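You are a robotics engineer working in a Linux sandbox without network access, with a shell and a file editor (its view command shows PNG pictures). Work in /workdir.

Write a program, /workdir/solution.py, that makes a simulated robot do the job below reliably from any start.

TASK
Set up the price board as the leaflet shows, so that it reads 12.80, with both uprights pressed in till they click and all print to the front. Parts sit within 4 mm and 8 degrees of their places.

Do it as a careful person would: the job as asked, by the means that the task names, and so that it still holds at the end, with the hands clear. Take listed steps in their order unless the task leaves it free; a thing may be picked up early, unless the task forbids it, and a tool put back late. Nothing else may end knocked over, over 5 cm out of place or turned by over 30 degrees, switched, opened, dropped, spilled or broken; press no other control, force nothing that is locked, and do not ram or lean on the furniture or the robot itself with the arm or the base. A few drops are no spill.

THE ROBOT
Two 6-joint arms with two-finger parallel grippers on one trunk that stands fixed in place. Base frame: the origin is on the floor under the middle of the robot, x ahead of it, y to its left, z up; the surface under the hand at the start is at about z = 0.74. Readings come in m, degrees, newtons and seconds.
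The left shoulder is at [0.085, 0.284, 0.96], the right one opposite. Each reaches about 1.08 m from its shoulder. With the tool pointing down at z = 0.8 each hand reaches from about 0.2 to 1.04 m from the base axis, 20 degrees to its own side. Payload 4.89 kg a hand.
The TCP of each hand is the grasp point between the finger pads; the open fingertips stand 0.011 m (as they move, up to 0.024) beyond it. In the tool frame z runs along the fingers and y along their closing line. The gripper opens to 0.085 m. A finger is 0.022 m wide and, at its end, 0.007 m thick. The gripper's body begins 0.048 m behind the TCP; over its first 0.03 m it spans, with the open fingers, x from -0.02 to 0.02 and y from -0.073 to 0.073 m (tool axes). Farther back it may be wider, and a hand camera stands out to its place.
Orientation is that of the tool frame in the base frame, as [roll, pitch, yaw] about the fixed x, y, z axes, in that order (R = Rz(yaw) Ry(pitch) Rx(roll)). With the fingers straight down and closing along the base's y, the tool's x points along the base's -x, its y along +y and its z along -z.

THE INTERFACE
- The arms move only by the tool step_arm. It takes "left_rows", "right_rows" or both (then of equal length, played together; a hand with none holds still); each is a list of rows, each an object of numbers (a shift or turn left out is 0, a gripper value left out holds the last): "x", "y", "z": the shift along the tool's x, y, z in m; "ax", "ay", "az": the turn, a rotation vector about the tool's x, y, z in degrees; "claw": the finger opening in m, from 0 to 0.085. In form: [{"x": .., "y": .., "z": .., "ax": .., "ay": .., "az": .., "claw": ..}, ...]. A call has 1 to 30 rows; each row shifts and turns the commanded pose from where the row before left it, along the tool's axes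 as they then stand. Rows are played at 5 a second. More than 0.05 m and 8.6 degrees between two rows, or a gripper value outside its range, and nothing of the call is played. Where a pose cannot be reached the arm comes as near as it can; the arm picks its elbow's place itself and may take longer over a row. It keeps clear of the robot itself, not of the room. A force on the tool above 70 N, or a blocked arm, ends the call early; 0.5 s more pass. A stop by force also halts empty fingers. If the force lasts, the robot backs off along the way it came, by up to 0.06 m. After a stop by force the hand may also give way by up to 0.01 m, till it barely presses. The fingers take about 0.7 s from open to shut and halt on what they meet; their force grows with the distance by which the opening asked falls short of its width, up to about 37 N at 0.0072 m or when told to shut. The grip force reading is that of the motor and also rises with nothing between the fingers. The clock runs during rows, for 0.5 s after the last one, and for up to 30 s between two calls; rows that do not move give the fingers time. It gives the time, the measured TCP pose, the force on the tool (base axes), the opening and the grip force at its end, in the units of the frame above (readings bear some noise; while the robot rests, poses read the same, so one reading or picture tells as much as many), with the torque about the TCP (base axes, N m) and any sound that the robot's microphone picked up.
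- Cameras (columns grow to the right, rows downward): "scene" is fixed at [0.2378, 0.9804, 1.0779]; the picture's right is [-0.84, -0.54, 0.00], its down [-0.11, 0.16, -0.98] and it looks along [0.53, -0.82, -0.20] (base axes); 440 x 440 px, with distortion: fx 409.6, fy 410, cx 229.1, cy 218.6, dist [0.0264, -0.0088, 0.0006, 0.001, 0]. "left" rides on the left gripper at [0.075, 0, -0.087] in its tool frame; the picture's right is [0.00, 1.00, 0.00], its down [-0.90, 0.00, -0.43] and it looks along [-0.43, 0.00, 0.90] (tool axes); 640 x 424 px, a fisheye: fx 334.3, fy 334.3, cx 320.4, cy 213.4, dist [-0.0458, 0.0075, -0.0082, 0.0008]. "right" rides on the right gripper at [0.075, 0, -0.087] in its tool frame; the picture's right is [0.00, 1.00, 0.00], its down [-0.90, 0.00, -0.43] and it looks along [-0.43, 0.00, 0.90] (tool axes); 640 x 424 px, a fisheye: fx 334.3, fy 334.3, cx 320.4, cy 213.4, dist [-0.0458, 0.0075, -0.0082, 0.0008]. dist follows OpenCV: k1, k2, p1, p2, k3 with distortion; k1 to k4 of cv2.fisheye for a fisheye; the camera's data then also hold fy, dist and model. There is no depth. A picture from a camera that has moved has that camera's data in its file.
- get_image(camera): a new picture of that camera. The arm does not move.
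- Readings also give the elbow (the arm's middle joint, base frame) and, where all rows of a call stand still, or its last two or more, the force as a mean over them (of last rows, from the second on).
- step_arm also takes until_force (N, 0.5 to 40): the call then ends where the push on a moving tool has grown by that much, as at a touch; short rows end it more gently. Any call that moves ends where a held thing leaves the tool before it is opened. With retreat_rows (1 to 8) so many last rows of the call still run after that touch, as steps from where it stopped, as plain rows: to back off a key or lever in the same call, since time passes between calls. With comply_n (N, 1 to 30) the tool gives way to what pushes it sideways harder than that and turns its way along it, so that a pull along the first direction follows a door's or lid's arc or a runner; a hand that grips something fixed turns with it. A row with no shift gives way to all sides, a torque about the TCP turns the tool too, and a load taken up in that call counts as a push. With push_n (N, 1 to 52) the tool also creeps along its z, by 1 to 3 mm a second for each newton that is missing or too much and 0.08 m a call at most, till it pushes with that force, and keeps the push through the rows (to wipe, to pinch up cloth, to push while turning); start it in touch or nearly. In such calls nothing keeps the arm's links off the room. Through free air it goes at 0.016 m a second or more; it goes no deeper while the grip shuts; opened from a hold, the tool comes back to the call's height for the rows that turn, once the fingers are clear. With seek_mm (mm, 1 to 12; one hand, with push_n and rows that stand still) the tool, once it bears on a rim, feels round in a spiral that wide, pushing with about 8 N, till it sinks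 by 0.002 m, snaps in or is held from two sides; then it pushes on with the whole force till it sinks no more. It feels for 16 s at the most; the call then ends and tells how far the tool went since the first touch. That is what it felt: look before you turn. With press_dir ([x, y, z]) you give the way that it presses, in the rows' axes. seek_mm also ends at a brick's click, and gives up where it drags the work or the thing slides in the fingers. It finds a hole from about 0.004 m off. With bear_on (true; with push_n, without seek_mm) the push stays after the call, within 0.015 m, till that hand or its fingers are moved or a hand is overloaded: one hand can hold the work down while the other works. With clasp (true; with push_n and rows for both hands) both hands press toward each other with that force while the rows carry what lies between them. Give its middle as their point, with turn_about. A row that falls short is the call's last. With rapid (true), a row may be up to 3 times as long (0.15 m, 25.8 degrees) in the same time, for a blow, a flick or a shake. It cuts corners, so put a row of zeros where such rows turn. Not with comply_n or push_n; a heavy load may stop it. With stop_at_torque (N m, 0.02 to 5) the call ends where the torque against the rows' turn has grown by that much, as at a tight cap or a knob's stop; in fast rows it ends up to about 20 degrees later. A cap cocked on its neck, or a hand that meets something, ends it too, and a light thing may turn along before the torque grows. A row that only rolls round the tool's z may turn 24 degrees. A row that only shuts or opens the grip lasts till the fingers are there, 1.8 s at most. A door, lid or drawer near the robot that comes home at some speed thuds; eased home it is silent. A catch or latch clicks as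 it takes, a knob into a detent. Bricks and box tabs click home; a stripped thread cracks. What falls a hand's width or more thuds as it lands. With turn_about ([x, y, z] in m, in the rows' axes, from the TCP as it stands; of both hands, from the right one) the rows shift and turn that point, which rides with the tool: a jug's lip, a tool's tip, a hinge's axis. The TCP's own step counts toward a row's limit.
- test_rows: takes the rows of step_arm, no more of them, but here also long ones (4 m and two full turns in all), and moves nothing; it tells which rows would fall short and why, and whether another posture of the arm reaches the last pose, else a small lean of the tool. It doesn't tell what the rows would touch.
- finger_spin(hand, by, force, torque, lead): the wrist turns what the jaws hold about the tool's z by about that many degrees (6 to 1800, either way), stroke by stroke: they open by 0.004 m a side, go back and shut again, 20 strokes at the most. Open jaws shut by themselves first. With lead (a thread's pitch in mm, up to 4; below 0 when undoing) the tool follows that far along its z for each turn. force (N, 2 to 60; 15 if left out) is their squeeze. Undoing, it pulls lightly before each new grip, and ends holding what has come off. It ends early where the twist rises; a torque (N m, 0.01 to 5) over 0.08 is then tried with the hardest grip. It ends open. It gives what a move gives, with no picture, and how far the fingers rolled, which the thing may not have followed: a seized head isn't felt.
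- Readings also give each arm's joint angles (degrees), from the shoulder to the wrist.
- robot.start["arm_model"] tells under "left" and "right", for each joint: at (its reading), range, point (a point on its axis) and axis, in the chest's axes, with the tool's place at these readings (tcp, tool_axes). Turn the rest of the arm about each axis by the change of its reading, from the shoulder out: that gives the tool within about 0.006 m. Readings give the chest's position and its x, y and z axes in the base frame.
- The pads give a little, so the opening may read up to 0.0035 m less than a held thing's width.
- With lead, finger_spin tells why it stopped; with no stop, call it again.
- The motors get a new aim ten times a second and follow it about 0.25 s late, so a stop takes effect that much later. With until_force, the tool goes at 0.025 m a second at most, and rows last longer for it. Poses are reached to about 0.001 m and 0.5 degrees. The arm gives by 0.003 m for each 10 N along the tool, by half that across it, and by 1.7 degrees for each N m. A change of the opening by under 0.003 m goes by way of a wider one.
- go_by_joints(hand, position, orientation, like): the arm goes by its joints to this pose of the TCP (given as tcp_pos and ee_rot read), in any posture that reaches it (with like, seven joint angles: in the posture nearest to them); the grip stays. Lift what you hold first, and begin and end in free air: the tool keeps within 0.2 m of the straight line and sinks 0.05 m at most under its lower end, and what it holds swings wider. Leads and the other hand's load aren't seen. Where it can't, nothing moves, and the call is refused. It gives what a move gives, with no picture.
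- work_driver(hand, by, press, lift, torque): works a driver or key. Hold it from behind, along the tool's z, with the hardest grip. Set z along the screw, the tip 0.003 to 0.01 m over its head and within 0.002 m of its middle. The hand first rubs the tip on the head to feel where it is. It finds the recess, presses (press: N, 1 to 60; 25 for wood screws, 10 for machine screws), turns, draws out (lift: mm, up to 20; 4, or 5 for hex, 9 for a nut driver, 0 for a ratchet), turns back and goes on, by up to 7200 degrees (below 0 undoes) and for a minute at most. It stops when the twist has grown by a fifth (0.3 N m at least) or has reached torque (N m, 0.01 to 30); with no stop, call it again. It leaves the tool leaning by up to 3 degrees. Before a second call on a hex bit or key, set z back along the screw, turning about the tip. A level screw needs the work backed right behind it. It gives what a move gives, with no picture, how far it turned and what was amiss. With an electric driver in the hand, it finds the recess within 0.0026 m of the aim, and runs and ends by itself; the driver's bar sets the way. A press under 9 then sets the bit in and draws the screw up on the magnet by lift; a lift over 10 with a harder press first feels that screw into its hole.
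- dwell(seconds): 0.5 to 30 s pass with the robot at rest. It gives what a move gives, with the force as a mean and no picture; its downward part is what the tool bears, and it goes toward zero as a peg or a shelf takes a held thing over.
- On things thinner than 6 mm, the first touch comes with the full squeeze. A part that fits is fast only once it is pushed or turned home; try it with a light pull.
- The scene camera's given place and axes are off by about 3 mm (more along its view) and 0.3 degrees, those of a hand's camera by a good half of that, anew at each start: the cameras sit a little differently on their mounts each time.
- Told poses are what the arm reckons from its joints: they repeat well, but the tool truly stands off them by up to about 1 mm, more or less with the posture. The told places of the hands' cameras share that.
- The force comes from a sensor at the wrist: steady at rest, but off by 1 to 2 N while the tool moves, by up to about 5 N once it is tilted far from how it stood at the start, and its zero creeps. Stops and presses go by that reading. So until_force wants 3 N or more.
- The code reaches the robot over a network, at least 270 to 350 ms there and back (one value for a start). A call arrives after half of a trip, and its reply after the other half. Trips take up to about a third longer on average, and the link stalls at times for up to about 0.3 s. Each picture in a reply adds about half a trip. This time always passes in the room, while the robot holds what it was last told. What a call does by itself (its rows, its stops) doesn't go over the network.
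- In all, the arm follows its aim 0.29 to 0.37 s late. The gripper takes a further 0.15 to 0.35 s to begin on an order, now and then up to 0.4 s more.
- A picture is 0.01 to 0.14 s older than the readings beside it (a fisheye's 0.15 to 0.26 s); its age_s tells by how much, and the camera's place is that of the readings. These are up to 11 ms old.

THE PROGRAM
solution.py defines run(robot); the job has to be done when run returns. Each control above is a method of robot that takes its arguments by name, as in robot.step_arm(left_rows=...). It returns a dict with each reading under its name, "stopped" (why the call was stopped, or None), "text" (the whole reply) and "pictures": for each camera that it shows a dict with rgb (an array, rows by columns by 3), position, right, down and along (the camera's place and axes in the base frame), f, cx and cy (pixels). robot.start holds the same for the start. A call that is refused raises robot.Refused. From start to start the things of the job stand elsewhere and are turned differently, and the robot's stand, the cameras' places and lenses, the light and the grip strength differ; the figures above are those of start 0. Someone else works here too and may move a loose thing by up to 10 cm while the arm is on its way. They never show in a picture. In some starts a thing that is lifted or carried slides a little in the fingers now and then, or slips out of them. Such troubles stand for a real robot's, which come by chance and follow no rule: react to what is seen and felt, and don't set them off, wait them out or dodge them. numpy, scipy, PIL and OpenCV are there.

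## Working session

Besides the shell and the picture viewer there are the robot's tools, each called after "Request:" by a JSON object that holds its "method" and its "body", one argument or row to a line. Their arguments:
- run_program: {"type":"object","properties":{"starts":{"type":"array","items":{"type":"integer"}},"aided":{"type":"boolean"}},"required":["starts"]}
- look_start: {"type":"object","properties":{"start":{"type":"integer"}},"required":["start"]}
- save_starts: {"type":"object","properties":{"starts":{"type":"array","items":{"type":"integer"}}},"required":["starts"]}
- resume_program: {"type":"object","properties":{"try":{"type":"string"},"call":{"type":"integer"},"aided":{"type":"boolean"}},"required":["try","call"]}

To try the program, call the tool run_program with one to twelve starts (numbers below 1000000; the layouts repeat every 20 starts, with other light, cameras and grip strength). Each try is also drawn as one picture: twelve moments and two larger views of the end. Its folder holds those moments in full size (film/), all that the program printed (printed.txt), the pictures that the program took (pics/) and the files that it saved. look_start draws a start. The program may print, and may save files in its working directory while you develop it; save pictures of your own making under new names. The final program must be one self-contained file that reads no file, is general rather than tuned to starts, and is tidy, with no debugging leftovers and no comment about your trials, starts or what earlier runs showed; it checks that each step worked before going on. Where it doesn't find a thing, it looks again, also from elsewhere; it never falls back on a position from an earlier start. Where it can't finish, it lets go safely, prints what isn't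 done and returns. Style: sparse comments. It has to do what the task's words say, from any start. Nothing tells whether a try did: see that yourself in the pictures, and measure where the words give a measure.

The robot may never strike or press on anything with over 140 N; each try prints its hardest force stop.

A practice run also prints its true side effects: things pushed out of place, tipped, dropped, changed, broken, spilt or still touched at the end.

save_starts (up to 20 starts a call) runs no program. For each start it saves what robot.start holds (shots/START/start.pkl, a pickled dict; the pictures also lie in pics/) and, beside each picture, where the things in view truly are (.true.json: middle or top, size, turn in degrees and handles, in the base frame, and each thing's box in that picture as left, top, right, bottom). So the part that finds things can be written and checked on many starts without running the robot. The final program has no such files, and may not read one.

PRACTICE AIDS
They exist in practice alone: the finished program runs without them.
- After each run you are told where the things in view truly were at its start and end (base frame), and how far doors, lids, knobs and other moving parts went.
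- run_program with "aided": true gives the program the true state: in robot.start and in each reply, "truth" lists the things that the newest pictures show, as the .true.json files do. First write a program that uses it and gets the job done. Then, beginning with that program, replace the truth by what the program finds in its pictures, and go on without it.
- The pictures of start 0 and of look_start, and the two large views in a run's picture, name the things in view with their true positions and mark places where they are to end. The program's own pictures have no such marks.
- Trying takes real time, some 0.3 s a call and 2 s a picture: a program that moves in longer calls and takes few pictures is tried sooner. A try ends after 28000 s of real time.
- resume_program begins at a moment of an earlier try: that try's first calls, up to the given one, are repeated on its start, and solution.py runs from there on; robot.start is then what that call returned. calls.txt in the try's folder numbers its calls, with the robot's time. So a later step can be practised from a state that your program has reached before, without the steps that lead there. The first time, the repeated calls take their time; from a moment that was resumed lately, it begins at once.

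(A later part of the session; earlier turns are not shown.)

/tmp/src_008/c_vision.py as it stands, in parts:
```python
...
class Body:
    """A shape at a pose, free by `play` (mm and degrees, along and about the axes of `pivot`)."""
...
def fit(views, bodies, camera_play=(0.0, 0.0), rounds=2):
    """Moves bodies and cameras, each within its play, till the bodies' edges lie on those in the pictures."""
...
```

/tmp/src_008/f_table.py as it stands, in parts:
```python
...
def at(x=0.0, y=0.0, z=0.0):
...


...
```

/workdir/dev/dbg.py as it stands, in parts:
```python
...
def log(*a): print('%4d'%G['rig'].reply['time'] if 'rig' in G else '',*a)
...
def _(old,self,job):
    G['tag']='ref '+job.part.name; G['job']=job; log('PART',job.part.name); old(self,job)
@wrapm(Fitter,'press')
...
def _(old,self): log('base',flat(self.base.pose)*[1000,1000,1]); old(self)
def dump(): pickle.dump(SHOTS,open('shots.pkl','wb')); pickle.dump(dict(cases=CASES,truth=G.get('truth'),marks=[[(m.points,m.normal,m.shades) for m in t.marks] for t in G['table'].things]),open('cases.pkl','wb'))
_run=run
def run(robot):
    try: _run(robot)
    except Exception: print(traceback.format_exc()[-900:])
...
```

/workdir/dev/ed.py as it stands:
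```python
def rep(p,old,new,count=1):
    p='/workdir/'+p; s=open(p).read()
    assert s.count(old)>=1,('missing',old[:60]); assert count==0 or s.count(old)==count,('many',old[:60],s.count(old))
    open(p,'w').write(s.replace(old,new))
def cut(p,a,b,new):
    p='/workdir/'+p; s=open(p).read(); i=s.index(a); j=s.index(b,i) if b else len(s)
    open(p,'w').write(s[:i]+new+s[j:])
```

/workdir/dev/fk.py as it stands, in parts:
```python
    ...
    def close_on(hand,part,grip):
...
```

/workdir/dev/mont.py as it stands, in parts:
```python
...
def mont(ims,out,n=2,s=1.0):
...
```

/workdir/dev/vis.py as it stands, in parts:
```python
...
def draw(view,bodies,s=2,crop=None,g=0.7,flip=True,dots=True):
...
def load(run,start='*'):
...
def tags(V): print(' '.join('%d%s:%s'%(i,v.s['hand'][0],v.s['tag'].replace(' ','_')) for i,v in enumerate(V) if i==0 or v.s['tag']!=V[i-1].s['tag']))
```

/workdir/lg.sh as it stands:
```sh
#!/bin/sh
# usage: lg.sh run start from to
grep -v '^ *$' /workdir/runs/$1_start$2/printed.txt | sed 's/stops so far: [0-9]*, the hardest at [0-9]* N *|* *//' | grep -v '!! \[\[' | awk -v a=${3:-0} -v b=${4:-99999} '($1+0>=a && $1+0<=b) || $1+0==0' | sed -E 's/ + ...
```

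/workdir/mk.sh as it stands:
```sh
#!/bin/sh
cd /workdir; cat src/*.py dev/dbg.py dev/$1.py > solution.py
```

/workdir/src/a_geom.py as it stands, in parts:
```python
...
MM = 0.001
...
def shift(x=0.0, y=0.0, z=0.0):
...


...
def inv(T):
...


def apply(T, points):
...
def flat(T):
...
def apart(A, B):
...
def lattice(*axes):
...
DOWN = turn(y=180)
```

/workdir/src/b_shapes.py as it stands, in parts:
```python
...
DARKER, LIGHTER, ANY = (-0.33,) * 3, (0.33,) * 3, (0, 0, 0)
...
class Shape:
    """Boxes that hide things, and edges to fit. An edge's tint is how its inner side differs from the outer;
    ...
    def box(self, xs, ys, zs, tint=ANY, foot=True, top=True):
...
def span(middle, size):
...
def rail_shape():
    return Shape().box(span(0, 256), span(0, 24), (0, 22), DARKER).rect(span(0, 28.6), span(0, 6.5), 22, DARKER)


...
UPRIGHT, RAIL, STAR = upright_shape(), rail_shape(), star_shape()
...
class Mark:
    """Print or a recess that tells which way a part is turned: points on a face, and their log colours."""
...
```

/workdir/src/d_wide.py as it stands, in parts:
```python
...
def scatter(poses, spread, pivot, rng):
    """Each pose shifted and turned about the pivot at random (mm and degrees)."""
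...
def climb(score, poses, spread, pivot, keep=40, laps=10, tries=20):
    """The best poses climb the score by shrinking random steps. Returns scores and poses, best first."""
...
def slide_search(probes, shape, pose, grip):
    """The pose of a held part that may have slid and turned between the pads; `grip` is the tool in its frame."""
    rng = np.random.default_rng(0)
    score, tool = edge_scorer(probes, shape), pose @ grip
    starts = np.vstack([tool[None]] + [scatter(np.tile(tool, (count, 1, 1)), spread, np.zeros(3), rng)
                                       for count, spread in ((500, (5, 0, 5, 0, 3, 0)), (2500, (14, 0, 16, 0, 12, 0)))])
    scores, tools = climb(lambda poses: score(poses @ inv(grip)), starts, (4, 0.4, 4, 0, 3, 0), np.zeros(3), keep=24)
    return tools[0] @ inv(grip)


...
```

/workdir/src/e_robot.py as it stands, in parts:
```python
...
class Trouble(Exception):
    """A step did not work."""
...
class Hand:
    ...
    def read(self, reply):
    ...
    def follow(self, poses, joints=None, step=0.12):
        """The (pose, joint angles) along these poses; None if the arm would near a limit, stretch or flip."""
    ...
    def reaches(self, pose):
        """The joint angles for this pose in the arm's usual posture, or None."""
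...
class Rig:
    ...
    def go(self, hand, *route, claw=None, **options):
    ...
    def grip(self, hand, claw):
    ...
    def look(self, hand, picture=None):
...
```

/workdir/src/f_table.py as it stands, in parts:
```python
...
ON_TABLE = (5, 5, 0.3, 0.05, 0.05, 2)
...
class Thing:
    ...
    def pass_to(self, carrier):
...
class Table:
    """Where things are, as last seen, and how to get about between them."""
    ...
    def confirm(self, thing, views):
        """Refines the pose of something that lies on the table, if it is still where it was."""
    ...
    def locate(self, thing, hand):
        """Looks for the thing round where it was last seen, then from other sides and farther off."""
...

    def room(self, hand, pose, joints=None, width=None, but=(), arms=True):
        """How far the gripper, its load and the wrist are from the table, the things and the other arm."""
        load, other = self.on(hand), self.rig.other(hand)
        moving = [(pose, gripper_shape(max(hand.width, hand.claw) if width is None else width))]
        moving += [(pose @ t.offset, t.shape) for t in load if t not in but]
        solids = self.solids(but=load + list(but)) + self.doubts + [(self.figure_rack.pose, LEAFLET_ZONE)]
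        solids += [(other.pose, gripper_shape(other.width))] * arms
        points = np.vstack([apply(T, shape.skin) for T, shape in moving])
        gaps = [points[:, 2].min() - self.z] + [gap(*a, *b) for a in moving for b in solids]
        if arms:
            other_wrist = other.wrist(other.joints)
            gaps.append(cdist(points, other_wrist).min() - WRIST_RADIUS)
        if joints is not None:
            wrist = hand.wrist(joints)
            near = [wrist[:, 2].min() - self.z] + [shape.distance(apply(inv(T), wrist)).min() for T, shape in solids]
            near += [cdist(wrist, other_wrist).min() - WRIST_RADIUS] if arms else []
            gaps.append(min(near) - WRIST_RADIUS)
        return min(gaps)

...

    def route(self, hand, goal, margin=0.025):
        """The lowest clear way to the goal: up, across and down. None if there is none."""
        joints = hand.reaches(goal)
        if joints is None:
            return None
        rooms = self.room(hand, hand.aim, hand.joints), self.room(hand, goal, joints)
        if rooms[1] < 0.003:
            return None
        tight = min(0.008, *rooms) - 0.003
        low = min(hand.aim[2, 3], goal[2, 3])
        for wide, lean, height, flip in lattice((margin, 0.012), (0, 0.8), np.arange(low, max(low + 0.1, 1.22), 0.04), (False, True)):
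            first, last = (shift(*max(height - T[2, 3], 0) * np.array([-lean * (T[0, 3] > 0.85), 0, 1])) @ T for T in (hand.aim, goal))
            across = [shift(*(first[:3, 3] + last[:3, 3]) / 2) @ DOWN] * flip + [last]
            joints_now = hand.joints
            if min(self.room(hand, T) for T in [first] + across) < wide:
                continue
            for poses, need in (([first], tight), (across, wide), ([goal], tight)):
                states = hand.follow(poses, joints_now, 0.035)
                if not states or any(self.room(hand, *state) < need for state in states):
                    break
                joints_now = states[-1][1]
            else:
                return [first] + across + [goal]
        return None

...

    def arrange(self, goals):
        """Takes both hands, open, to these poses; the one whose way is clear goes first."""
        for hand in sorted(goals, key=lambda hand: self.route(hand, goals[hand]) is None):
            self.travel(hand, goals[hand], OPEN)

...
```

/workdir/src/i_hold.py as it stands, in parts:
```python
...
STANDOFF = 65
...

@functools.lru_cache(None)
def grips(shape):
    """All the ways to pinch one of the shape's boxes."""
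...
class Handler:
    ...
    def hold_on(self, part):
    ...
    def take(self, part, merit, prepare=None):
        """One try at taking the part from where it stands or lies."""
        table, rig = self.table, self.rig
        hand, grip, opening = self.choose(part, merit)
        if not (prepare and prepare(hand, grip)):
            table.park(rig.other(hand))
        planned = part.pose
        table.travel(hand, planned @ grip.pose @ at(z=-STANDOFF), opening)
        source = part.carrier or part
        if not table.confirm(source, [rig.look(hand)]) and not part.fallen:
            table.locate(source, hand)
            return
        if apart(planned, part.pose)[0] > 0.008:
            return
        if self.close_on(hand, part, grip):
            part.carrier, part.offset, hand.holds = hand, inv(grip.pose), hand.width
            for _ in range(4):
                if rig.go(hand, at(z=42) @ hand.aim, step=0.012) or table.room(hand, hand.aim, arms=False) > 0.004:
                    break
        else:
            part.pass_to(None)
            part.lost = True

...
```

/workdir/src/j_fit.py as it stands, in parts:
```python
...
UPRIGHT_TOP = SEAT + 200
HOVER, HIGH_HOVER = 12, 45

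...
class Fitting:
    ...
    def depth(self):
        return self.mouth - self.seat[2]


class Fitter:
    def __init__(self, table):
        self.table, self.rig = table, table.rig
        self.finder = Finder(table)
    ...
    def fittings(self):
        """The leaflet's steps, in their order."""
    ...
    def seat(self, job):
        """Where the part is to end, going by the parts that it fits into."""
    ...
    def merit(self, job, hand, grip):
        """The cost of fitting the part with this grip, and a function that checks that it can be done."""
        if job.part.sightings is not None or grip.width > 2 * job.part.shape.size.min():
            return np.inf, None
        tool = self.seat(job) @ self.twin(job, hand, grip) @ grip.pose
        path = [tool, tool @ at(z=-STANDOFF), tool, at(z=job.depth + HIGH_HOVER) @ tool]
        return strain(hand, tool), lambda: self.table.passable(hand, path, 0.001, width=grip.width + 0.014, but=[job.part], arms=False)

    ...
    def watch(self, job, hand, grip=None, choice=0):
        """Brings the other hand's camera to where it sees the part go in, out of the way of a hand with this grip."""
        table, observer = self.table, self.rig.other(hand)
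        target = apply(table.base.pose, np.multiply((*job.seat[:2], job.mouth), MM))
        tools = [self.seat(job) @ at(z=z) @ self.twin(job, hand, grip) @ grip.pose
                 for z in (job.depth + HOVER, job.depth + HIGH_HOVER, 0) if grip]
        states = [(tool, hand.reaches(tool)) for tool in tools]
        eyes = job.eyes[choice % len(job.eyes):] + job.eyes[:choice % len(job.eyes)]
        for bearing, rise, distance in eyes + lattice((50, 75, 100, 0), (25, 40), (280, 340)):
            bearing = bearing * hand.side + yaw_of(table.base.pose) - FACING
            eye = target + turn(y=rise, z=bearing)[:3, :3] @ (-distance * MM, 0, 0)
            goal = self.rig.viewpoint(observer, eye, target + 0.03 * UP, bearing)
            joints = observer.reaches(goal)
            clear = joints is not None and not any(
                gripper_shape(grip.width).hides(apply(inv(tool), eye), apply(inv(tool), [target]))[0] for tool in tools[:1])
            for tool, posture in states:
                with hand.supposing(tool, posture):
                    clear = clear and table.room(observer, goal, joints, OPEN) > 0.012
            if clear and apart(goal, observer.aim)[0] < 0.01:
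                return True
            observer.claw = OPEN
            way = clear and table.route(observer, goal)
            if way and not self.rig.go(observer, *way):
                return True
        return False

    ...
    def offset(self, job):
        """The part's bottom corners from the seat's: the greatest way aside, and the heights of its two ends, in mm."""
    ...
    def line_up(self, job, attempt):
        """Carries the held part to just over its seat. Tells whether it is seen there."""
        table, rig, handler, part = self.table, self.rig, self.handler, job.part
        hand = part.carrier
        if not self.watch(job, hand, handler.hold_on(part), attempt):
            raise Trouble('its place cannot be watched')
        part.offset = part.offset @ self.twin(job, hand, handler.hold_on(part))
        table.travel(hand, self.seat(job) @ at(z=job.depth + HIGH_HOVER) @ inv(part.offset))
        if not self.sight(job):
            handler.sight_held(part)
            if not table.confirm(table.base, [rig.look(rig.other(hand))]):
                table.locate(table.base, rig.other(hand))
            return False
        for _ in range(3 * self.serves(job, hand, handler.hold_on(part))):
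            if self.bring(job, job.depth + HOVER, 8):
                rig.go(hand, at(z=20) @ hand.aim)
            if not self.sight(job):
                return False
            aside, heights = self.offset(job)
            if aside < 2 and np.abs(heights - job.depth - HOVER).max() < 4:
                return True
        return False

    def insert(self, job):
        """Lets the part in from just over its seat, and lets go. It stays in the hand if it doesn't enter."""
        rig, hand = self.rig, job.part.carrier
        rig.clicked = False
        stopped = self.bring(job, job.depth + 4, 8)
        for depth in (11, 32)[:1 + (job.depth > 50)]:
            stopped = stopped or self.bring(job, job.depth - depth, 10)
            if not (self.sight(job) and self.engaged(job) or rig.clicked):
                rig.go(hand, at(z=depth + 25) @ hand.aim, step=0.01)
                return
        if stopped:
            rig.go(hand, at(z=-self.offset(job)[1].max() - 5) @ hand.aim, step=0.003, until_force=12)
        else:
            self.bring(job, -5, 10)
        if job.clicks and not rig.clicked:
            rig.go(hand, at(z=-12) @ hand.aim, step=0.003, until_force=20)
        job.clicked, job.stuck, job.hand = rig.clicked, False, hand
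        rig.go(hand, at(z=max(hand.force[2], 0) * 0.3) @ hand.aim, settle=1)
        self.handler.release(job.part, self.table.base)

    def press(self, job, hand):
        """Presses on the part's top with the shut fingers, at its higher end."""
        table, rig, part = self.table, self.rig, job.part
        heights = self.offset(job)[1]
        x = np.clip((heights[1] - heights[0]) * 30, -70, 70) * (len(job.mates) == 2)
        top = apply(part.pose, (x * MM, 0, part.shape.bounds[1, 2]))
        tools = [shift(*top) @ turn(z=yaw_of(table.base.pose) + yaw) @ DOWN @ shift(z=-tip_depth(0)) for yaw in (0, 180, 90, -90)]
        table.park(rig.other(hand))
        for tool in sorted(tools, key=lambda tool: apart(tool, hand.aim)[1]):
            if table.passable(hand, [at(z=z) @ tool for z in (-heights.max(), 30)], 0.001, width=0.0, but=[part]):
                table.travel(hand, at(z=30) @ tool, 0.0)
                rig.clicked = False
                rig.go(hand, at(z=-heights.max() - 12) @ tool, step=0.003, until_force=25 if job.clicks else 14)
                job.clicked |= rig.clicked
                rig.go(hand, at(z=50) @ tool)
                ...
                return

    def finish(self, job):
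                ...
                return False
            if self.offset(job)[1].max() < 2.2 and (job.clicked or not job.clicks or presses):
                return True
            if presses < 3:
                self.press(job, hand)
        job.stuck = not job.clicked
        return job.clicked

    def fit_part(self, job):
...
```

```bash
cd /workdir && ./lg.sh 014 0 395 434; cat > /tmp/b.py <<'E'
exec(open('/workdir/dev/vis.py').read())
V=load(14,0); tags(V[130:])
i=[k for k,v in enumerate(V) if v.s['tag']=='ref top rail'][0]
for k in range(i,i+12): print(k,V[k].s['hand'],V[k].tool[:3,3],[flat(p)*[1000,1000,1] for n,p,c in V[k].s['things'] if n=='top rail'])
ims=[]
for k in (i+4,i+5,i+6):
    P=[p for n,p,c in V[k].s['things'] if n=='top rail'][0]
    b=Body(RAIL,P,ON_TABLE); fit([V[k]],[b],rounds=3); print(b.match,b.seen,flat(b.pose)*[1000,1000,1]); ims.append(draw(V[k],[b],1))
mont(ims,'/workdir/v/a.png',3,0.8)
E
python3 /tmp/b.py
```

```text
 401 close True right w 20.0/20.0 feels c x d [0.0 0.7 -0.7] [0.0 -17.8 109.8] world [0.7 0.0 -0.7] off [-0.2 0.1 4.4]
 406 !! heard: thud [[677.0, 51.0, 887.0, 85.1], [688.0, -68.0, 953.0, 20.7]]
 408 TROUBLE the right hand was stopped on its way
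 412 sight #83 ba 0.88/127 up 0.90/70 L-1.00 MOVED [1.1 -0.1 -33.7 0.8 -0.3 -0.0] at [0.1 0.4 37.0 0.8 -0.2 0.1]
 416 sight #85 ba 0.90/129 up 0.92/80 L-1.00 MOVED [-0.5 -0.3 -10.6 -0.1 0.1 -0.0] at [0.1 -0.0 27.7 0.2 -0.1 -0.4]
 420 sight #87 ba 0.91/128 up 0.93/86 L-1.00 at [0.7 -0.1 38.8 -0.2 -0.3 0.2]
 425 !! heard: snap [[709.0, 63.0, 899.0, 85.1], [692.0, -67.0, 928.0, 20.0]]
 425 sight #89 ba 0.91/134 up 0.96/76 L-1.00 at [-0.1 0.1 17.5 0.0 0.1 -0.3]
 429 bring -5 True [-0.3 1.5 17.4 0.5 0.1 -0.4]
 434 sight #91 ba 0.90/129 up 0.95/89 L0.81 MOVED [-0.2 0.6 -18.6 0.2 0.0 0.3] at [-0.2 0.1 -1.1 0.0 0.0 0.1]
 434 PART upright
Stopped: the top rail is not fitted: it did not go in
The hands are not clear: no clear way for the right hand
Not in place: top rail, star
0l:sight_offer_panel 8l:ref_top_rail
138 left [0.76 0.33 1.1 ] [array([ 592.44, -274.87,   90.07])]
139 right [ 0.76 -0.26  1.1 ] [array([ 592.44, -274.87,   90.07])]
140 left [0.53 0.2  1.1 ] [array([ 592.44, -274.87,   90.07])]
141 right [ 0.53 -0.14  1.1 ] [array([ 592.44, -274.87,   90.07])]
142 right [ 0.59 -0.27  0.84] [array([ 592.52, -274.58,   90.08])]
143 right [ 0.49 -0.27  1.02] [array([ 592.52, -274.58,   90.08])]
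144 right [ 0.59 -0.28  0.84] [array([ 593.16, -275.29,   89.97])]
145 right [ 0.49 -0.28  1.02] [array([ 593.16, -275.29,   89.97])]
146 right [ 0.59 -0.28  0.84] [array([ 592.89, -276.14,   90.14])]
147 right [ 0.49 -0.28  1.02] [array([ 592.89, -276.14,   90.14])]
148 right [ 0.59 -0.28  0.84] [array([ 592.55, -275.52,   90.09])]
149 right [ 0.49 -0.28  1.02] [array([ 592.55, -275.52,   90.09])]
0.484375 31 [ 592.34 -274.21   90.05]
0.9523809523809523 60 [ 593.22 -275.29   90.02]
0.532258064516129 33 [ 592.51 -274.2    90.09]
```

View /workdir/v/a.png

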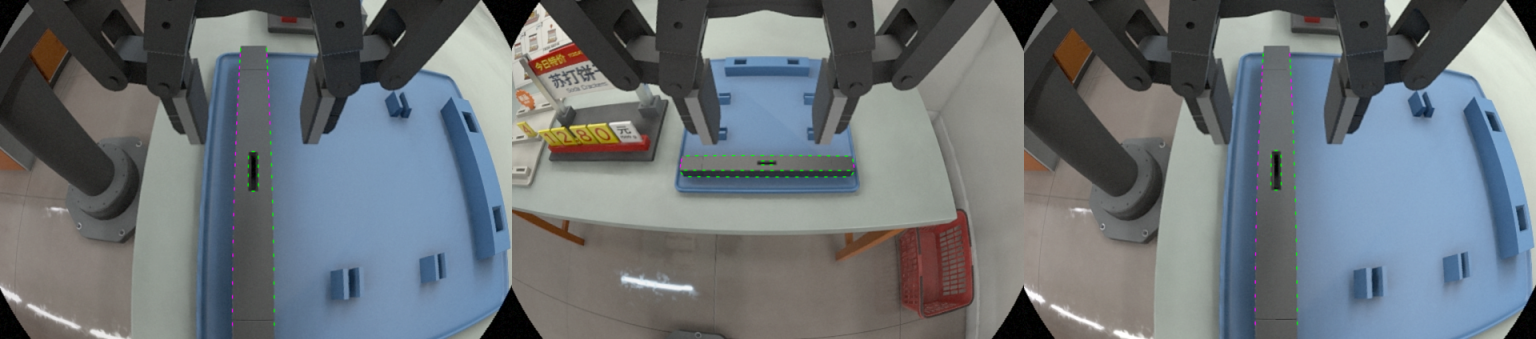

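```bash
cd /workdir && cat > /tmp/b.py <<'E'
exec(open('/workdir/dev/vis.py').read())
V=load(14,0); ims=[]
for k,k2 in ((83,85),(84,85),(85,87),(87,89),(88,89),(89,91)):
    P=[p for n,p,c in V[k2].s['things'] if n=='upright'][0]
    P=V[k].s['tools']['right'][0]@inv(V[k2].s['tools']['right'][0])@P
    ims.append(draw(V[k],[Body(UPRIGHT,P)],1))
mont(ims,'/workdir/v/a.png',3,0.9)
E
python3 /tmp/b.py
```

```text
(no output)
```

View /workdir/v/a.png

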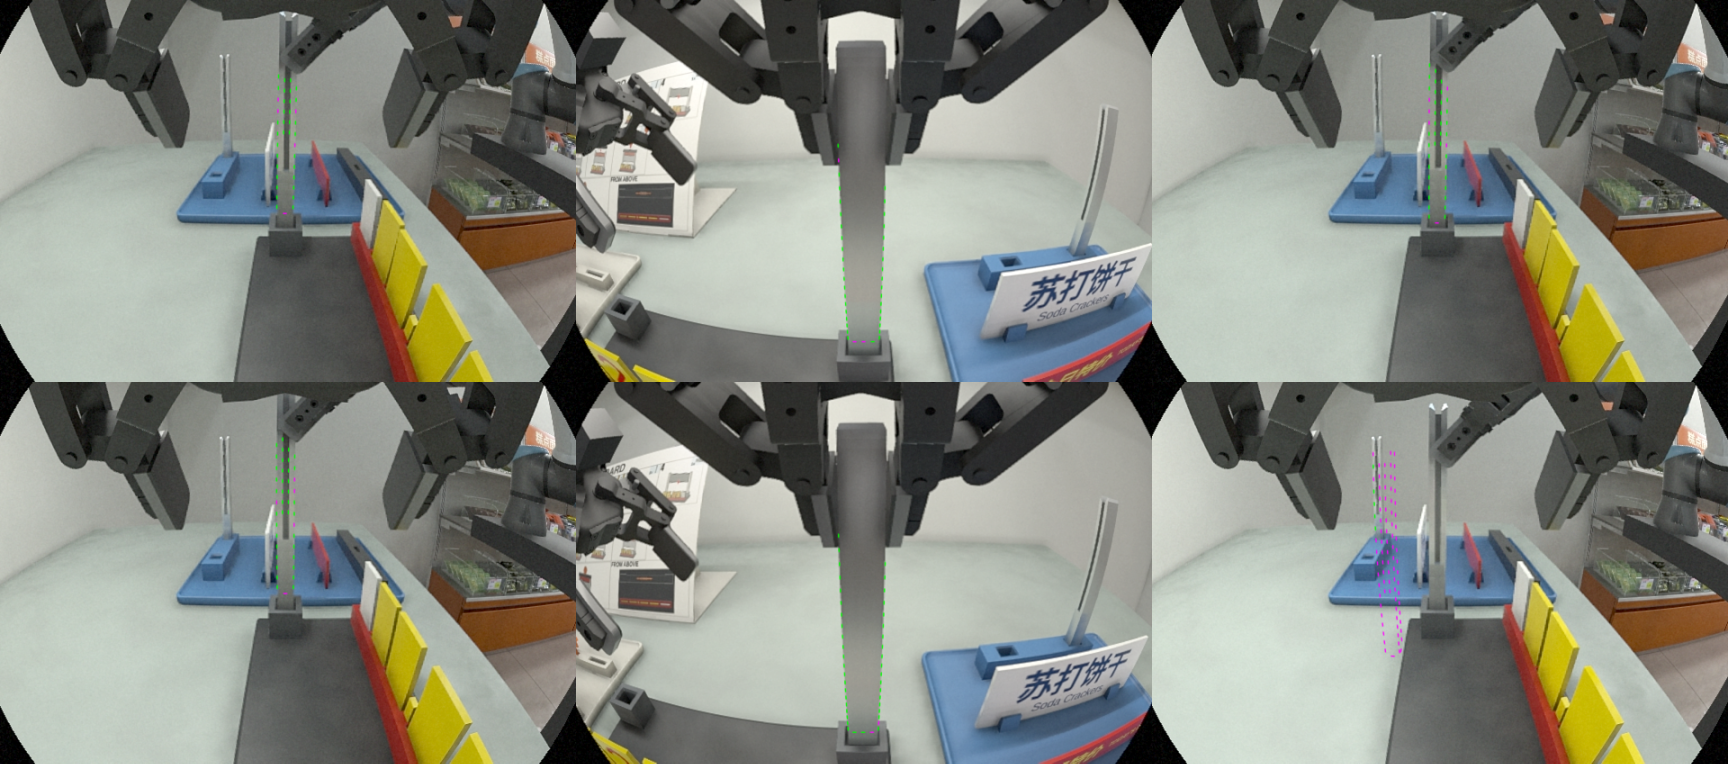

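```bash
cd /workdir && python3 - <<'E'
exec(open('/workdir/dev/ed.py').read())
rep('src/b_shapes.py',"Shape().box(span(0, 256), span(0, 24), (0, 22), DARKER).rect","Shape().box(span(0, 256), span(0, 24), (0, 22)).rect")
rep('src/b_shapes.py','''@functools.lru_cache(None)
def gripper_shape''','''def sag(tool, pose, shape):
    """How far a held part could slide down and still be in the fingers."""
    return np.clip(apply(pose, shape.skin)[:, 2].max() - apply(tool, (0, 0, 0.024))[2], 0, 0.11)


@functools.lru_cache(None)
def gripper_shape''')
cut('src/d_wide.py',"    starts = np.vstack([tool[None]]","    scores, tools = climb(","""    drops = np.linspace(0, sag(tool, pose, shape), 800)
    down = tool[:3, :3] @ (-tool[2, :3] * (1, 0, 1))
    starts = np.vstack([tool[None], scatter(np.array([shift(*down * drop) @ tool for drop in drops]), (3, 0, 3, 0, 3, 0), np.zeros(3), rng),
                        scatter(np.tile(tool, (2200, 1, 1)), (14, 0, 16, 0, 14, 0), np.zeros(3), rng)])
""")
rep('src/f_table.py',"width=None, but=(), arms=True):","width=None, but=(), arms=True, sagging=False):")
rep('src/f_table.py',"""        solids = self.solids(but=load""","""        moving += [(shift(z=-sag(pose, T, shape)) @ T, shape) for T, shape in moving[1:] if sagging]
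        solids = self.solids(but=load""")
cut('src/f_table.py',"    def route(","    def arrange(",'''    def route(self, hand, goal):
        """The lowest clear way to the goal: up, across and down. None if there is none."""
        joints = hand.reaches(goal)
        if joints is None:
            return None
        rooms = self.room(hand, hand.aim, hand.joints), self.room(hand, goal, joints)
        if rooms[1] < 0.003:
            return None
        tight = min(0.008, *rooms) - 0.003
        low = min(hand.aim[2, 3], goal[2, 3])
        heights = np.arange(low, max(low + 0.1, 1.22), 0.04)
        for ample, lean, height, flip in lattice((True, False), (0, 0.8), heights, (False, True)):
            first, last = (shift(*max(height - T[2, 3], 0) * np.array([-lean * (T[0, 3] > 0.85), 0, 1])) @ T
                           for T in (hand.aim, goal))
            across = [shift(*(first[:3, 3] + last[:3, 3]) / 2) @ DOWN] * flip + [last]
            wide, joints = 0.028 if ample else 0.012, hand.joints
            if min(self.room(hand, T, sagging=ample) for T in [first] + across) < wide:
                continue
            for poses, need in (([first], tight), (across, wide), ([goal], tight)):
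                states = hand.follow(poses, joints, 0.035)
                if not states or any(self.room(hand, *state, sagging=ample and need == wide) < need for state in states):
                    break
                joints = states[-1][1]
            else:
                return [first] + across + [goal]
        return None

    def travel(self, hand, goal, claw=None):
        if claw is not None:
            hand.claw = claw
        way = self.route(hand, goal)
        if not way:
            raise Trouble(f'no clear way for the {hand.name} hand')
        if self.rig.go(hand, *way) or apart(hand.pose, goal)[0] > 0.012:
            self.rig.go(hand, at(z=50) @ hand.aim)
            raise Trouble(f'the {hand.name} hand was stopped on its way')

''')
cut('src/i_hold.py',"        planned = part.pose\n        table.travel","        if self.close_on(hand, part, grip):",'''        planned, source = part.pose, part.carrier or part
        table.travel(hand, planned @ grip.pose @ at(z=-STANDOFF), opening)
        if not table.confirm(source, [rig.look(hand)]) and not part.fallen:
            table.locate(source, hand)
        if apart(planned, part.pose)[0] > 0.008:
            return
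        if apart(hand.aim, part.pose @ grip.pose)[0] > 0.08:
            table.travel(hand, part.pose @ grip.pose @ at(z=-STANDOFF), opening)
''')
rep('src/j_fit.py',"HOVER, HIGH_HOVER = 12, 45","HOVER = 12")
rep('src/j_fit.py','''        return self.mouth - self.seat[2]
''','''        return self.mouth - self.seat[2]

    def high(self, grip):
        """The height over the seat at which the part is clear of it, however far it has slid in this grip."""
        return self.depth + 15 + max(sag(grip.pose, np.eye(4), self.part.shape) / MM, 30)
''')
rep('src/j_fit.py',"at(z=job.depth + HIGH_HOVER) @ tool]","at(z=job.high(grip)) @ tool]")
rep('src/j_fit.py',"""                 for z in (job.depth + HOVER, job.depth + HIGH_HOVER, 0) if grip]""","""                 for z in ((job.depth + HOVER, job.high(grip), 0) if grip else ())]""")
rep('src/j_fit.py',"at(z=job.depth + HIGH_HOVER) @ inv(part.offset))","at(z=job.high(handler.hold_on(part))) @ inv(part.offset))")
rep('src/j_fit.py',"""            if self.offset(job)[1].max() < 2.2 and (job.clicked or not job.clicks or presses):
                return True""","""            height = self.offset(job)[1].max()
            if job.clicked or height < (3.5 if presses else 2.8) and (presses or not job.clicks):
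                return True""")
rep('src/j_fit.py',"""        job.stuck = not job.clicked
        return job.clicked
""","""        job.stuck = True
        return False
""")
E
./mk.sh e7; timeout 550 python3 dev/fk.py "[0,16,19]" 2>&1 | cut -c1-150
```

```text
0 18.0s 1723
      watch unit:True b10 r20 d250
    unit t:l c[0 1 0] d[ 0.  0. -1.] p[ 0.  0. 59.]
      watch unit:True b25 r25 d230
      watch figu:True b10 r20 d250
    figure:l c[0 1 0] d[ 0.  0. -1.] p[ 0.  0. 59.]
      watch figu:True b25 r25 d230
      watch upri:True b-75 r25 d265
    uprigh:r c[-1  0  0] d[ 0.   0.7 -0.7] p[  0. -18. 110.]
      watch name:True b-12 r15 d270
    name p:r c[ 0 -1  0] d[ 0.  0. -1.] p[ 0.  0. 67.]
      watch offe:True b-12 r15 d270
    offer :r c[ 0 -1  0] d[ 0.  0. -1.] p[ 0.  0. 33.]
      watch top :True b-12 r15 d270
    top ra:r c[ 0 -1  0] d[ 0.  0. -1.] p[ 0.  0. 28.]
      watch star:True b20 r22 d230
    star:l c[0 1 0] d[ 0.  0. -1.] p[ 0.  0. 75.]
16 17.0s 1729
    top ra:r c[0 1 0] d[ 0.3  0.  -1. ] p[-4.  0. 30.]
19 15.1s 1719
```

```bash
cd /workdir && python3 - <<'E'
exec(open('/workdir/dev/ed.py').read())
rep('src/j_fit.py',"job.clicked, job.stuck, job.hand = rig.clicked, False, hand","job.clicked, job.stuck, job.hand = job.clicks and rig.clicked, False, hand")
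rep('src/j_fit.py',"job.clicked |= rig.clicked","job.clicked |= job.clicks and rig.clicked")
rep('dev/dbg.py',"G['tag']='ref '+job.part.name; G['job']=job; log('PART',job.part.name); old(self,job)","G['tag']='ref '+job.part.name; G['job']=job; log('PART',job.part.name,'call',G['calls']); save_state(job); old(self,job)")
rep('dev/dbg.py',"_run=run\ndef run(robot):\n    try: _run(robot)","""class Counter:
    def __init__(s,r): s._r=r; G['calls']=0
    def __getattr__(s,n):
        v=getattr(s._r,n)
        if n in ('step_arm','get_image','dwell','go_by_joints','test_rows'):
            def f(*a,**k): G['calls']+=1; return v(*a,**k)
            return f
        return v
def save_state(job):
    t=G['table']
    G.setdefault('states',{})[G['calls']]=dict(job=t.things.index(job.part),edge=t.edge,
      things=[(x.name,x.pose,t.things.index(x.carrier) if x.carrier else None,[(m.points,m.normal,m.shades) for m in x.marks]) for x in t.things],
      hands=[{k:v for k,v in h.__dict__.items()} for h in t.rig.hands])
def load_state(robot,run,call):
    S=pickle.load(open('/workdir/runs/%s/cases.pkl'%run,'rb'))['states'][call]
    rig=Rig.__new__(Rig); rig.robot=robot; rig.reply=dict(robot.start,time=robot.start.get('time',0)); rig.clicked=False; rig.hands=[]
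    for d in S['hands']: h=Hand.__new__(Hand); h.__dict__.update(d); rig.hands.append(h)
    rig.left,rig.right=rig.hands; t=Table(rig); t.edge=S['edge']
    for x,(n,p,c,ms) in zip(t.things,S['things']): x.name=n; x.carrier=None; x.offset=p; x.marks=[Mark(*m) for m in ms]
    for x,(n,p,c,ms) in zip(t.things,S['things']): x.pass_to(None if c is None else t.things[c])
    f=Fitter(t); jobs=f.fittings(); i=[j.part for j in jobs].index(t.things[S['job']])
    return t,f,jobs,i
_run=run
def run(robot):
    robot=Counter(robot)
    try: _run(robot)""")
rep('dev/dbg.py',"dict(cases=CASES,","dict(cases=CASES,states=G.get('states'),")
E
./mk.sh e7
```

```text
(no output)
```

Request:
{"method": "run_program", "body": {
  "starts": [7,16,19,10]
}}

```text
start 7: the program ran to its end; ended at 1022 s after 545 calls; force stops 0; side effects: none; picture: runs/015_start7/film.png
truly, at the start (base frame, m): price board base middle [0.698, 0.023, 0.764], turned 8.0 degrees; figure one tile middle [0.65, 0.219, 0.783], turned -89.0 degrees; figure two tile middle [0.739, 0.286, 0.783], turned -89.0 degrees; figure eight tile middle [0.648, 0.351, 0.783], turned -89.0 degrees; figure zero tile middle [0.738, 0.352, 0.783], turned -89.0 degrees; unit tile middle [0.83, 0.221, 0.783], turned -89.0 degrees; name panel middle [0.816, -0.327, 0.785], turned -88.0 degrees; offer panel middle [0.741, -0.33, 0.768], turned -88.0 degrees; top rail middle [0.702, -0.133, 0.751], turned 10.0 degrees; star flash middle [0.828, 0.287, 0.795], turned -89.0 degrees; grooved upright middle [0.891, -0.274, 0.85], turned -88.0 degrees; grooved upright middle [0.895, -0.374, 0.85], turned -88.0 degrees; figure seven tile middle [0.649, 0.285, 0.783], turned -89.0 degrees; figure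 four tile middle [0.74, 0.22, 0.783], turned -89.0 degrees; frame rack middle [0.786, -0.328, 0.757], turned -88.0 degrees; figure rack middle [0.759, 0.286, 0.752], turned -89.0 degrees
truly, at the end (base frame, m): price board base middle [0.699, 0.005, 0.764], turned -89.0 degrees; figure one tile middle [0.657, 0.102, 0.789], turned -89.0 degrees; figure two tile middle [0.658, 0.056, 0.789], turned -89.0 degrees; figure eight tile middle [0.659, 0.0, 0.789], turned -89.0 degrees; figure zero tile middle [0.66, -0.046, 0.789], turned -89.0 degrees; unit tile middle [0.662, -0.093, 0.789], turned -89.0 degrees; name panel middle [0.734, 0.006, 0.861], turned -89.0 degrees; offer panel middle [0.734, 0.005, 0.918], turned -89.0 degrees; top rail middle [0.735, 0.007, 0.951], turned 91.0 degrees; star flash middle [0.733, 0.007, 0.99], turned -88.0 degrees; grooved upright middle [0.737, -0.106, 0.856], turned -89.0 degrees; grooved upright middle [0.732, 0.118, 0.856], turned -89.0 degrees; figure seven tile middle [0.648, 0.285, 0.783], turned -89.0 degrees; figure four tile middle [0.739, 0.22, 0.783], turned -89.0 degrees; figure rack middle [0.758, 0.286, 0.752], turned -89.0 degrees
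0.2 2.0 -0.0]
1006   bring -5 True [0.0 -1.1 0.9 0.0 0.1 -0.1]
1011   sight #234 ba 0.71/82 to 0.90/129 st 0.82/18 L0.94  at [0.0 -0.5 1.3 0.5 0.3 -0.5]
1011 TROUBLE no clear way for the left hand
Stopped: no clear way for the left hand
The price board is set up.
1022 cpu 106

start 16: the program ran to its end; ended at 1085 s after 570 calls; force stops 0; side effects: none; picture: runs/015_start16/film.png
truly, at the start (base frame, m): price board base middle [0.717, 0.022, 0.764], turned 2.0 degrees; figure one tile middle [0.57, 0.285, 0.783], turned -89.0 degrees; figure two tile middle [0.66, 0.351, 0.783], turned -89.0 degrees; figure eight tile middle [0.569, 0.417, 0.783], turned -89.0 degrees; figure zero tile middle [0.659, 0.417, 0.783], turned -89.0 degrees; unit tile middle [0.75, 0.286, 0.783], turned -89.0 degrees; name panel middle [0.735, -0.273, 0.785], turned -91.0 degrees; offer panel middle [0.66, -0.272, 0.768], turned -91.0 degrees; top rail middle [0.96, -0.241, 0.751], turned -69.0 degrees; star flash middle [0.749, 0.352, 0.795], turned -89.0 degrees; grooved upright middle [0.813, -0.224, 0.85], turned -91.0 degrees; grooved upright middle [0.812, -0.324, 0.85], turned -91.0 degrees; figure seven tile middle [0.57, 0.351, 0.783], turned -89.0 degrees; frame rack middle [0.705, -0.273, 0.757], turned -91.0 degrees; figure four tile middle [0.66, 0.285, 0.783], turned -89.0 degrees; figure rack middle [0.68, 0.352, 0.752], turned -89.0 degrees
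truly, at the end (base frame, m): price board base middle [0.675, 0.045, 0.764], turned -89.0 degrees; figure one tile middle [0.634, 0.142, 0.789], turned -90.0 degrees; figure two tile middle [0.635, 0.096, 0.789], turned -89.0 degrees; figure eight tile middle [0.636, 0.04, 0.789], turned -90.0 degrees; figure zero tile middle [0.637, -0.006, 0.789], turned -89.0 degrees; unit tile middle [0.637, -0.053, 0.789], turned -89.0 degrees; name panel middle [0.71, 0.046, 0.861], turned -89.0 degrees; offer panel middle [0.71, 0.046, 0.918], turned -89.0 degrees; top rail middle [0.711, 0.047, 0.951], turned 91.0 degrees; star flash middle [0.709, 0.047, 0.99], turned -89.0 degrees; grooved upright middle [0.712, -0.066, 0.856], turned -89.0 degrees; grooved upright middle [0.708, 0.158, 0.856], turned -89.0 degrees; figure seven tile middle [0.57, 0.351, 0.783], turned -89.0 degrees; figure four tile middle [0.66, 0.285, 0.783], turned -89.0 degrees; figure rack middle [0.68, 0.352, 0.752], turned -89.0 degrees; frame rack middle [0.705, -0.273, 0.757], turned -91.0 degrees
f 1.00/23 to 0.99/89 st 0.68/21 ba 0.55/102
1076 [np.float64(1.4), np.float64(1.3), np.float64(1.1), np.float64(1.6), np.float64(0.9), np.float64(3.0), np.float64(1.5), np.float64(2.2), np.float64(2.8), np.float64(1.5), np.float64(1.6)]
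The price board is set up.
1084 cpu 117

start 19: the program ran to its end; ended at 794 s after 413 calls; force stops 0; side effects: none; picture: runs/015_start19/film.png
truly, at the start (base frame, m): price board base middle [0.743, 0.063, 0.764], turned 2.0 degrees; figure one tile middle [0.635, 0.209, 0.783], turned -84.0 degrees; figure two tile middle [0.718, 0.283, 0.783], turned -84.0 degrees; figure eight tile middle [0.622, 0.34, 0.783], turned -84.0 degrees; figure zero tile middle [0.712, 0.349, 0.783], turned -84.0 degrees; unit tile middle [0.814, 0.226, 0.783], turned -84.0 degrees; name panel middle [0.794, -0.329, 0.785], turned -89.0 degrees; offer panel middle [0.719, -0.331, 0.768], turned -89.0 degrees; top rail middle [0.577, -0.276, 0.751], turned -93.0 degrees; star flash middle [0.807, 0.292, 0.795], turned -84.0 degrees; grooved upright middle [0.87, -0.277, 0.85], turned -89.0 degrees; grooved upright middle [0.872, -0.377, 0.85], turned -89.0 degrees; figure seven tile middle [0.629, 0.274, 0.783], turned -84.0 degrees; figure four tile middle [0.725, 0.217, 0.783], turned -84.0 degrees; figure rack middle [0.738, 0.285, 0.752], turned -84.0 degrees; frame rack middle [0.764, -0.33, 0.757], turned -89.0 degrees
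truly, at the end (base frame, m): price board base middle [0.705, -0.004, 0.764], turned -88.0 degrees; figure one tile middle [0.663, 0.092, 0.789], turned -89.0 degrees; figure two tile middle [0.664, 0.046, 0.789], turned -89.0 degrees; figure eight tile middle [0.665, -0.009, 0.789], turned -89.0 degrees; figure zero tile middle [0.667, -0.056, 0.789], turned -89.0 degrees; unit tile middle [0.668, -0.103, 0.789], turned -89.0 degrees; name panel middle [0.741, -0.003, 0.861], turned -88.0 degrees; offer panel middle [0.741, -0.002, 0.918], turned -88.0 degrees; top rail middle [0.74, -0.004, 0.951], turned -88.0 degrees; star flash middle [0.742, -0.003, 0.99], turned -88.0 degrees; grooved upright middle [0.743, -0.115, 0.856], turned -88.0 degrees; grooved upright middle [0.737, 0.109, 0.856], turned -88.0 degrees; figure seven tile middle [0.629, 0.274, 0.783], turned -84.0 degrees; figure four tile middle [0.725, 0.218, 0.783], turned -84.0 degrees; figure rack middle [0.738, 0.285, 0.752], turned -84.0 degrees
rue [0.4 -1.0 1.3 0.1 -0.1 0.1]
 784   sight #171 ba 0.72/86 to 0.91/145 st 0.64/16 L0.90 MOVED [0.3 0.1 0.1 -2.2 0.5 0.6] at [0.7 -0.0 1.8 -2.1 0.3 0.4]
 784 TROUBLE no clear way for the left hand
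Stopped: no clear way for the left hand
The price board is set up.
 793 cpu 76

start 10: the program ran to its end; ended at 303 s after 158 calls; force stops 0; side effects: none; picture: runs/015_start10/film.png
truly, at the start (base frame, m): price board base middle [0.797, 0.086, 0.764], turned 4.0 degrees; figure one tile middle [0.635, 0.304, 0.783], turned -82.0 degrees; figure two tile middle [0.714, 0.382, 0.783], turned -82.0 degrees; figure eight tile middle [0.616, 0.435, 0.783], turned -82.0 degrees; figure zero tile middle [0.705, 0.448, 0.783], turned -82.0 degrees; unit tile middle [0.813, 0.33, 0.783], turned -82.0 degrees; name panel middle [0.82, -0.228, 0.785], turned -84.0 degrees; offer panel middle [0.745, -0.236, 0.768], turned -84.0 degrees; top rail middle [0.683, -0.242, 0.759], turned -84.0 degrees; star flash middle [0.803, 0.395, 0.795], turned -82.0 degrees; grooved upright middle [0.891, -0.17, 0.85], turned -84.0 degrees; grooved upright middle [0.902, -0.269, 0.85], turned -84.0 degrees; figure seven tile middle [0.625, 0.369, 0.783], turned -82.0 degrees; figure four tile middle [0.724, 0.317, 0.783], turned -82.0 degrees; frame rack middle [0.79, -0.231, 0.757], turned -84.0 degrees; figure rack middle [0.734, 0.385, 0.752], turned -82.0 degrees
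truly, at the end (base frame, m): price board base middle [0.707, 0.088, 0.764], turned -89.0 degrees; figure one tile middle [0.634, 0.304, 0.783], turned -82.0 degrees; figure two tile middle [0.712, 0.382, 0.783], turned -82.0 degrees; figure eight tile middle [0.668, 0.083, 0.789], turned -89.0 degrees; figure zero tile middle [0.669, 0.037, 0.789], turned -89.0 degrees; unit tile middle [0.67, -0.011, 0.789], turned -89.0 degrees; name panel middle [0.82, -0.228, 0.785], turned -84.0 degrees; offer panel middle [0.745, -0.236, 0.768], turned -84.0 degrees; top rail middle [0.683, -0.242, 0.759], turned -84.0 degrees; star flash middle [0.803, 0.395, 0.795], turned -82.0 degrees; grooved upright middle [0.891, -0.17, 0.85], turned -84.0 degrees; grooved upright middle [0.902, -0.269, 0.85], turned -84.0 degrees; figure seven tile middle [0.625, 0.369, 0.783], turned -82.0 degrees; figure four tile middle [0.723, 0.317, 0.783], turned -82.0 degrees; figure rack middle [0.734, 0.385, 0.752], turned -82.0 degrees
ft the tool [[708.0, 355.0, 969.0, 0.0], [584.0, 96.0, 863.0, 85.2]]
 271 TROUBLE a part slipped out of the left hand
Stopped: row 1 steps farther than a row can; nothing moved
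Not in place: tile 2, tile 1, upright, upright, name panel, offer panel, top rail, star
 302 cpu 22
```

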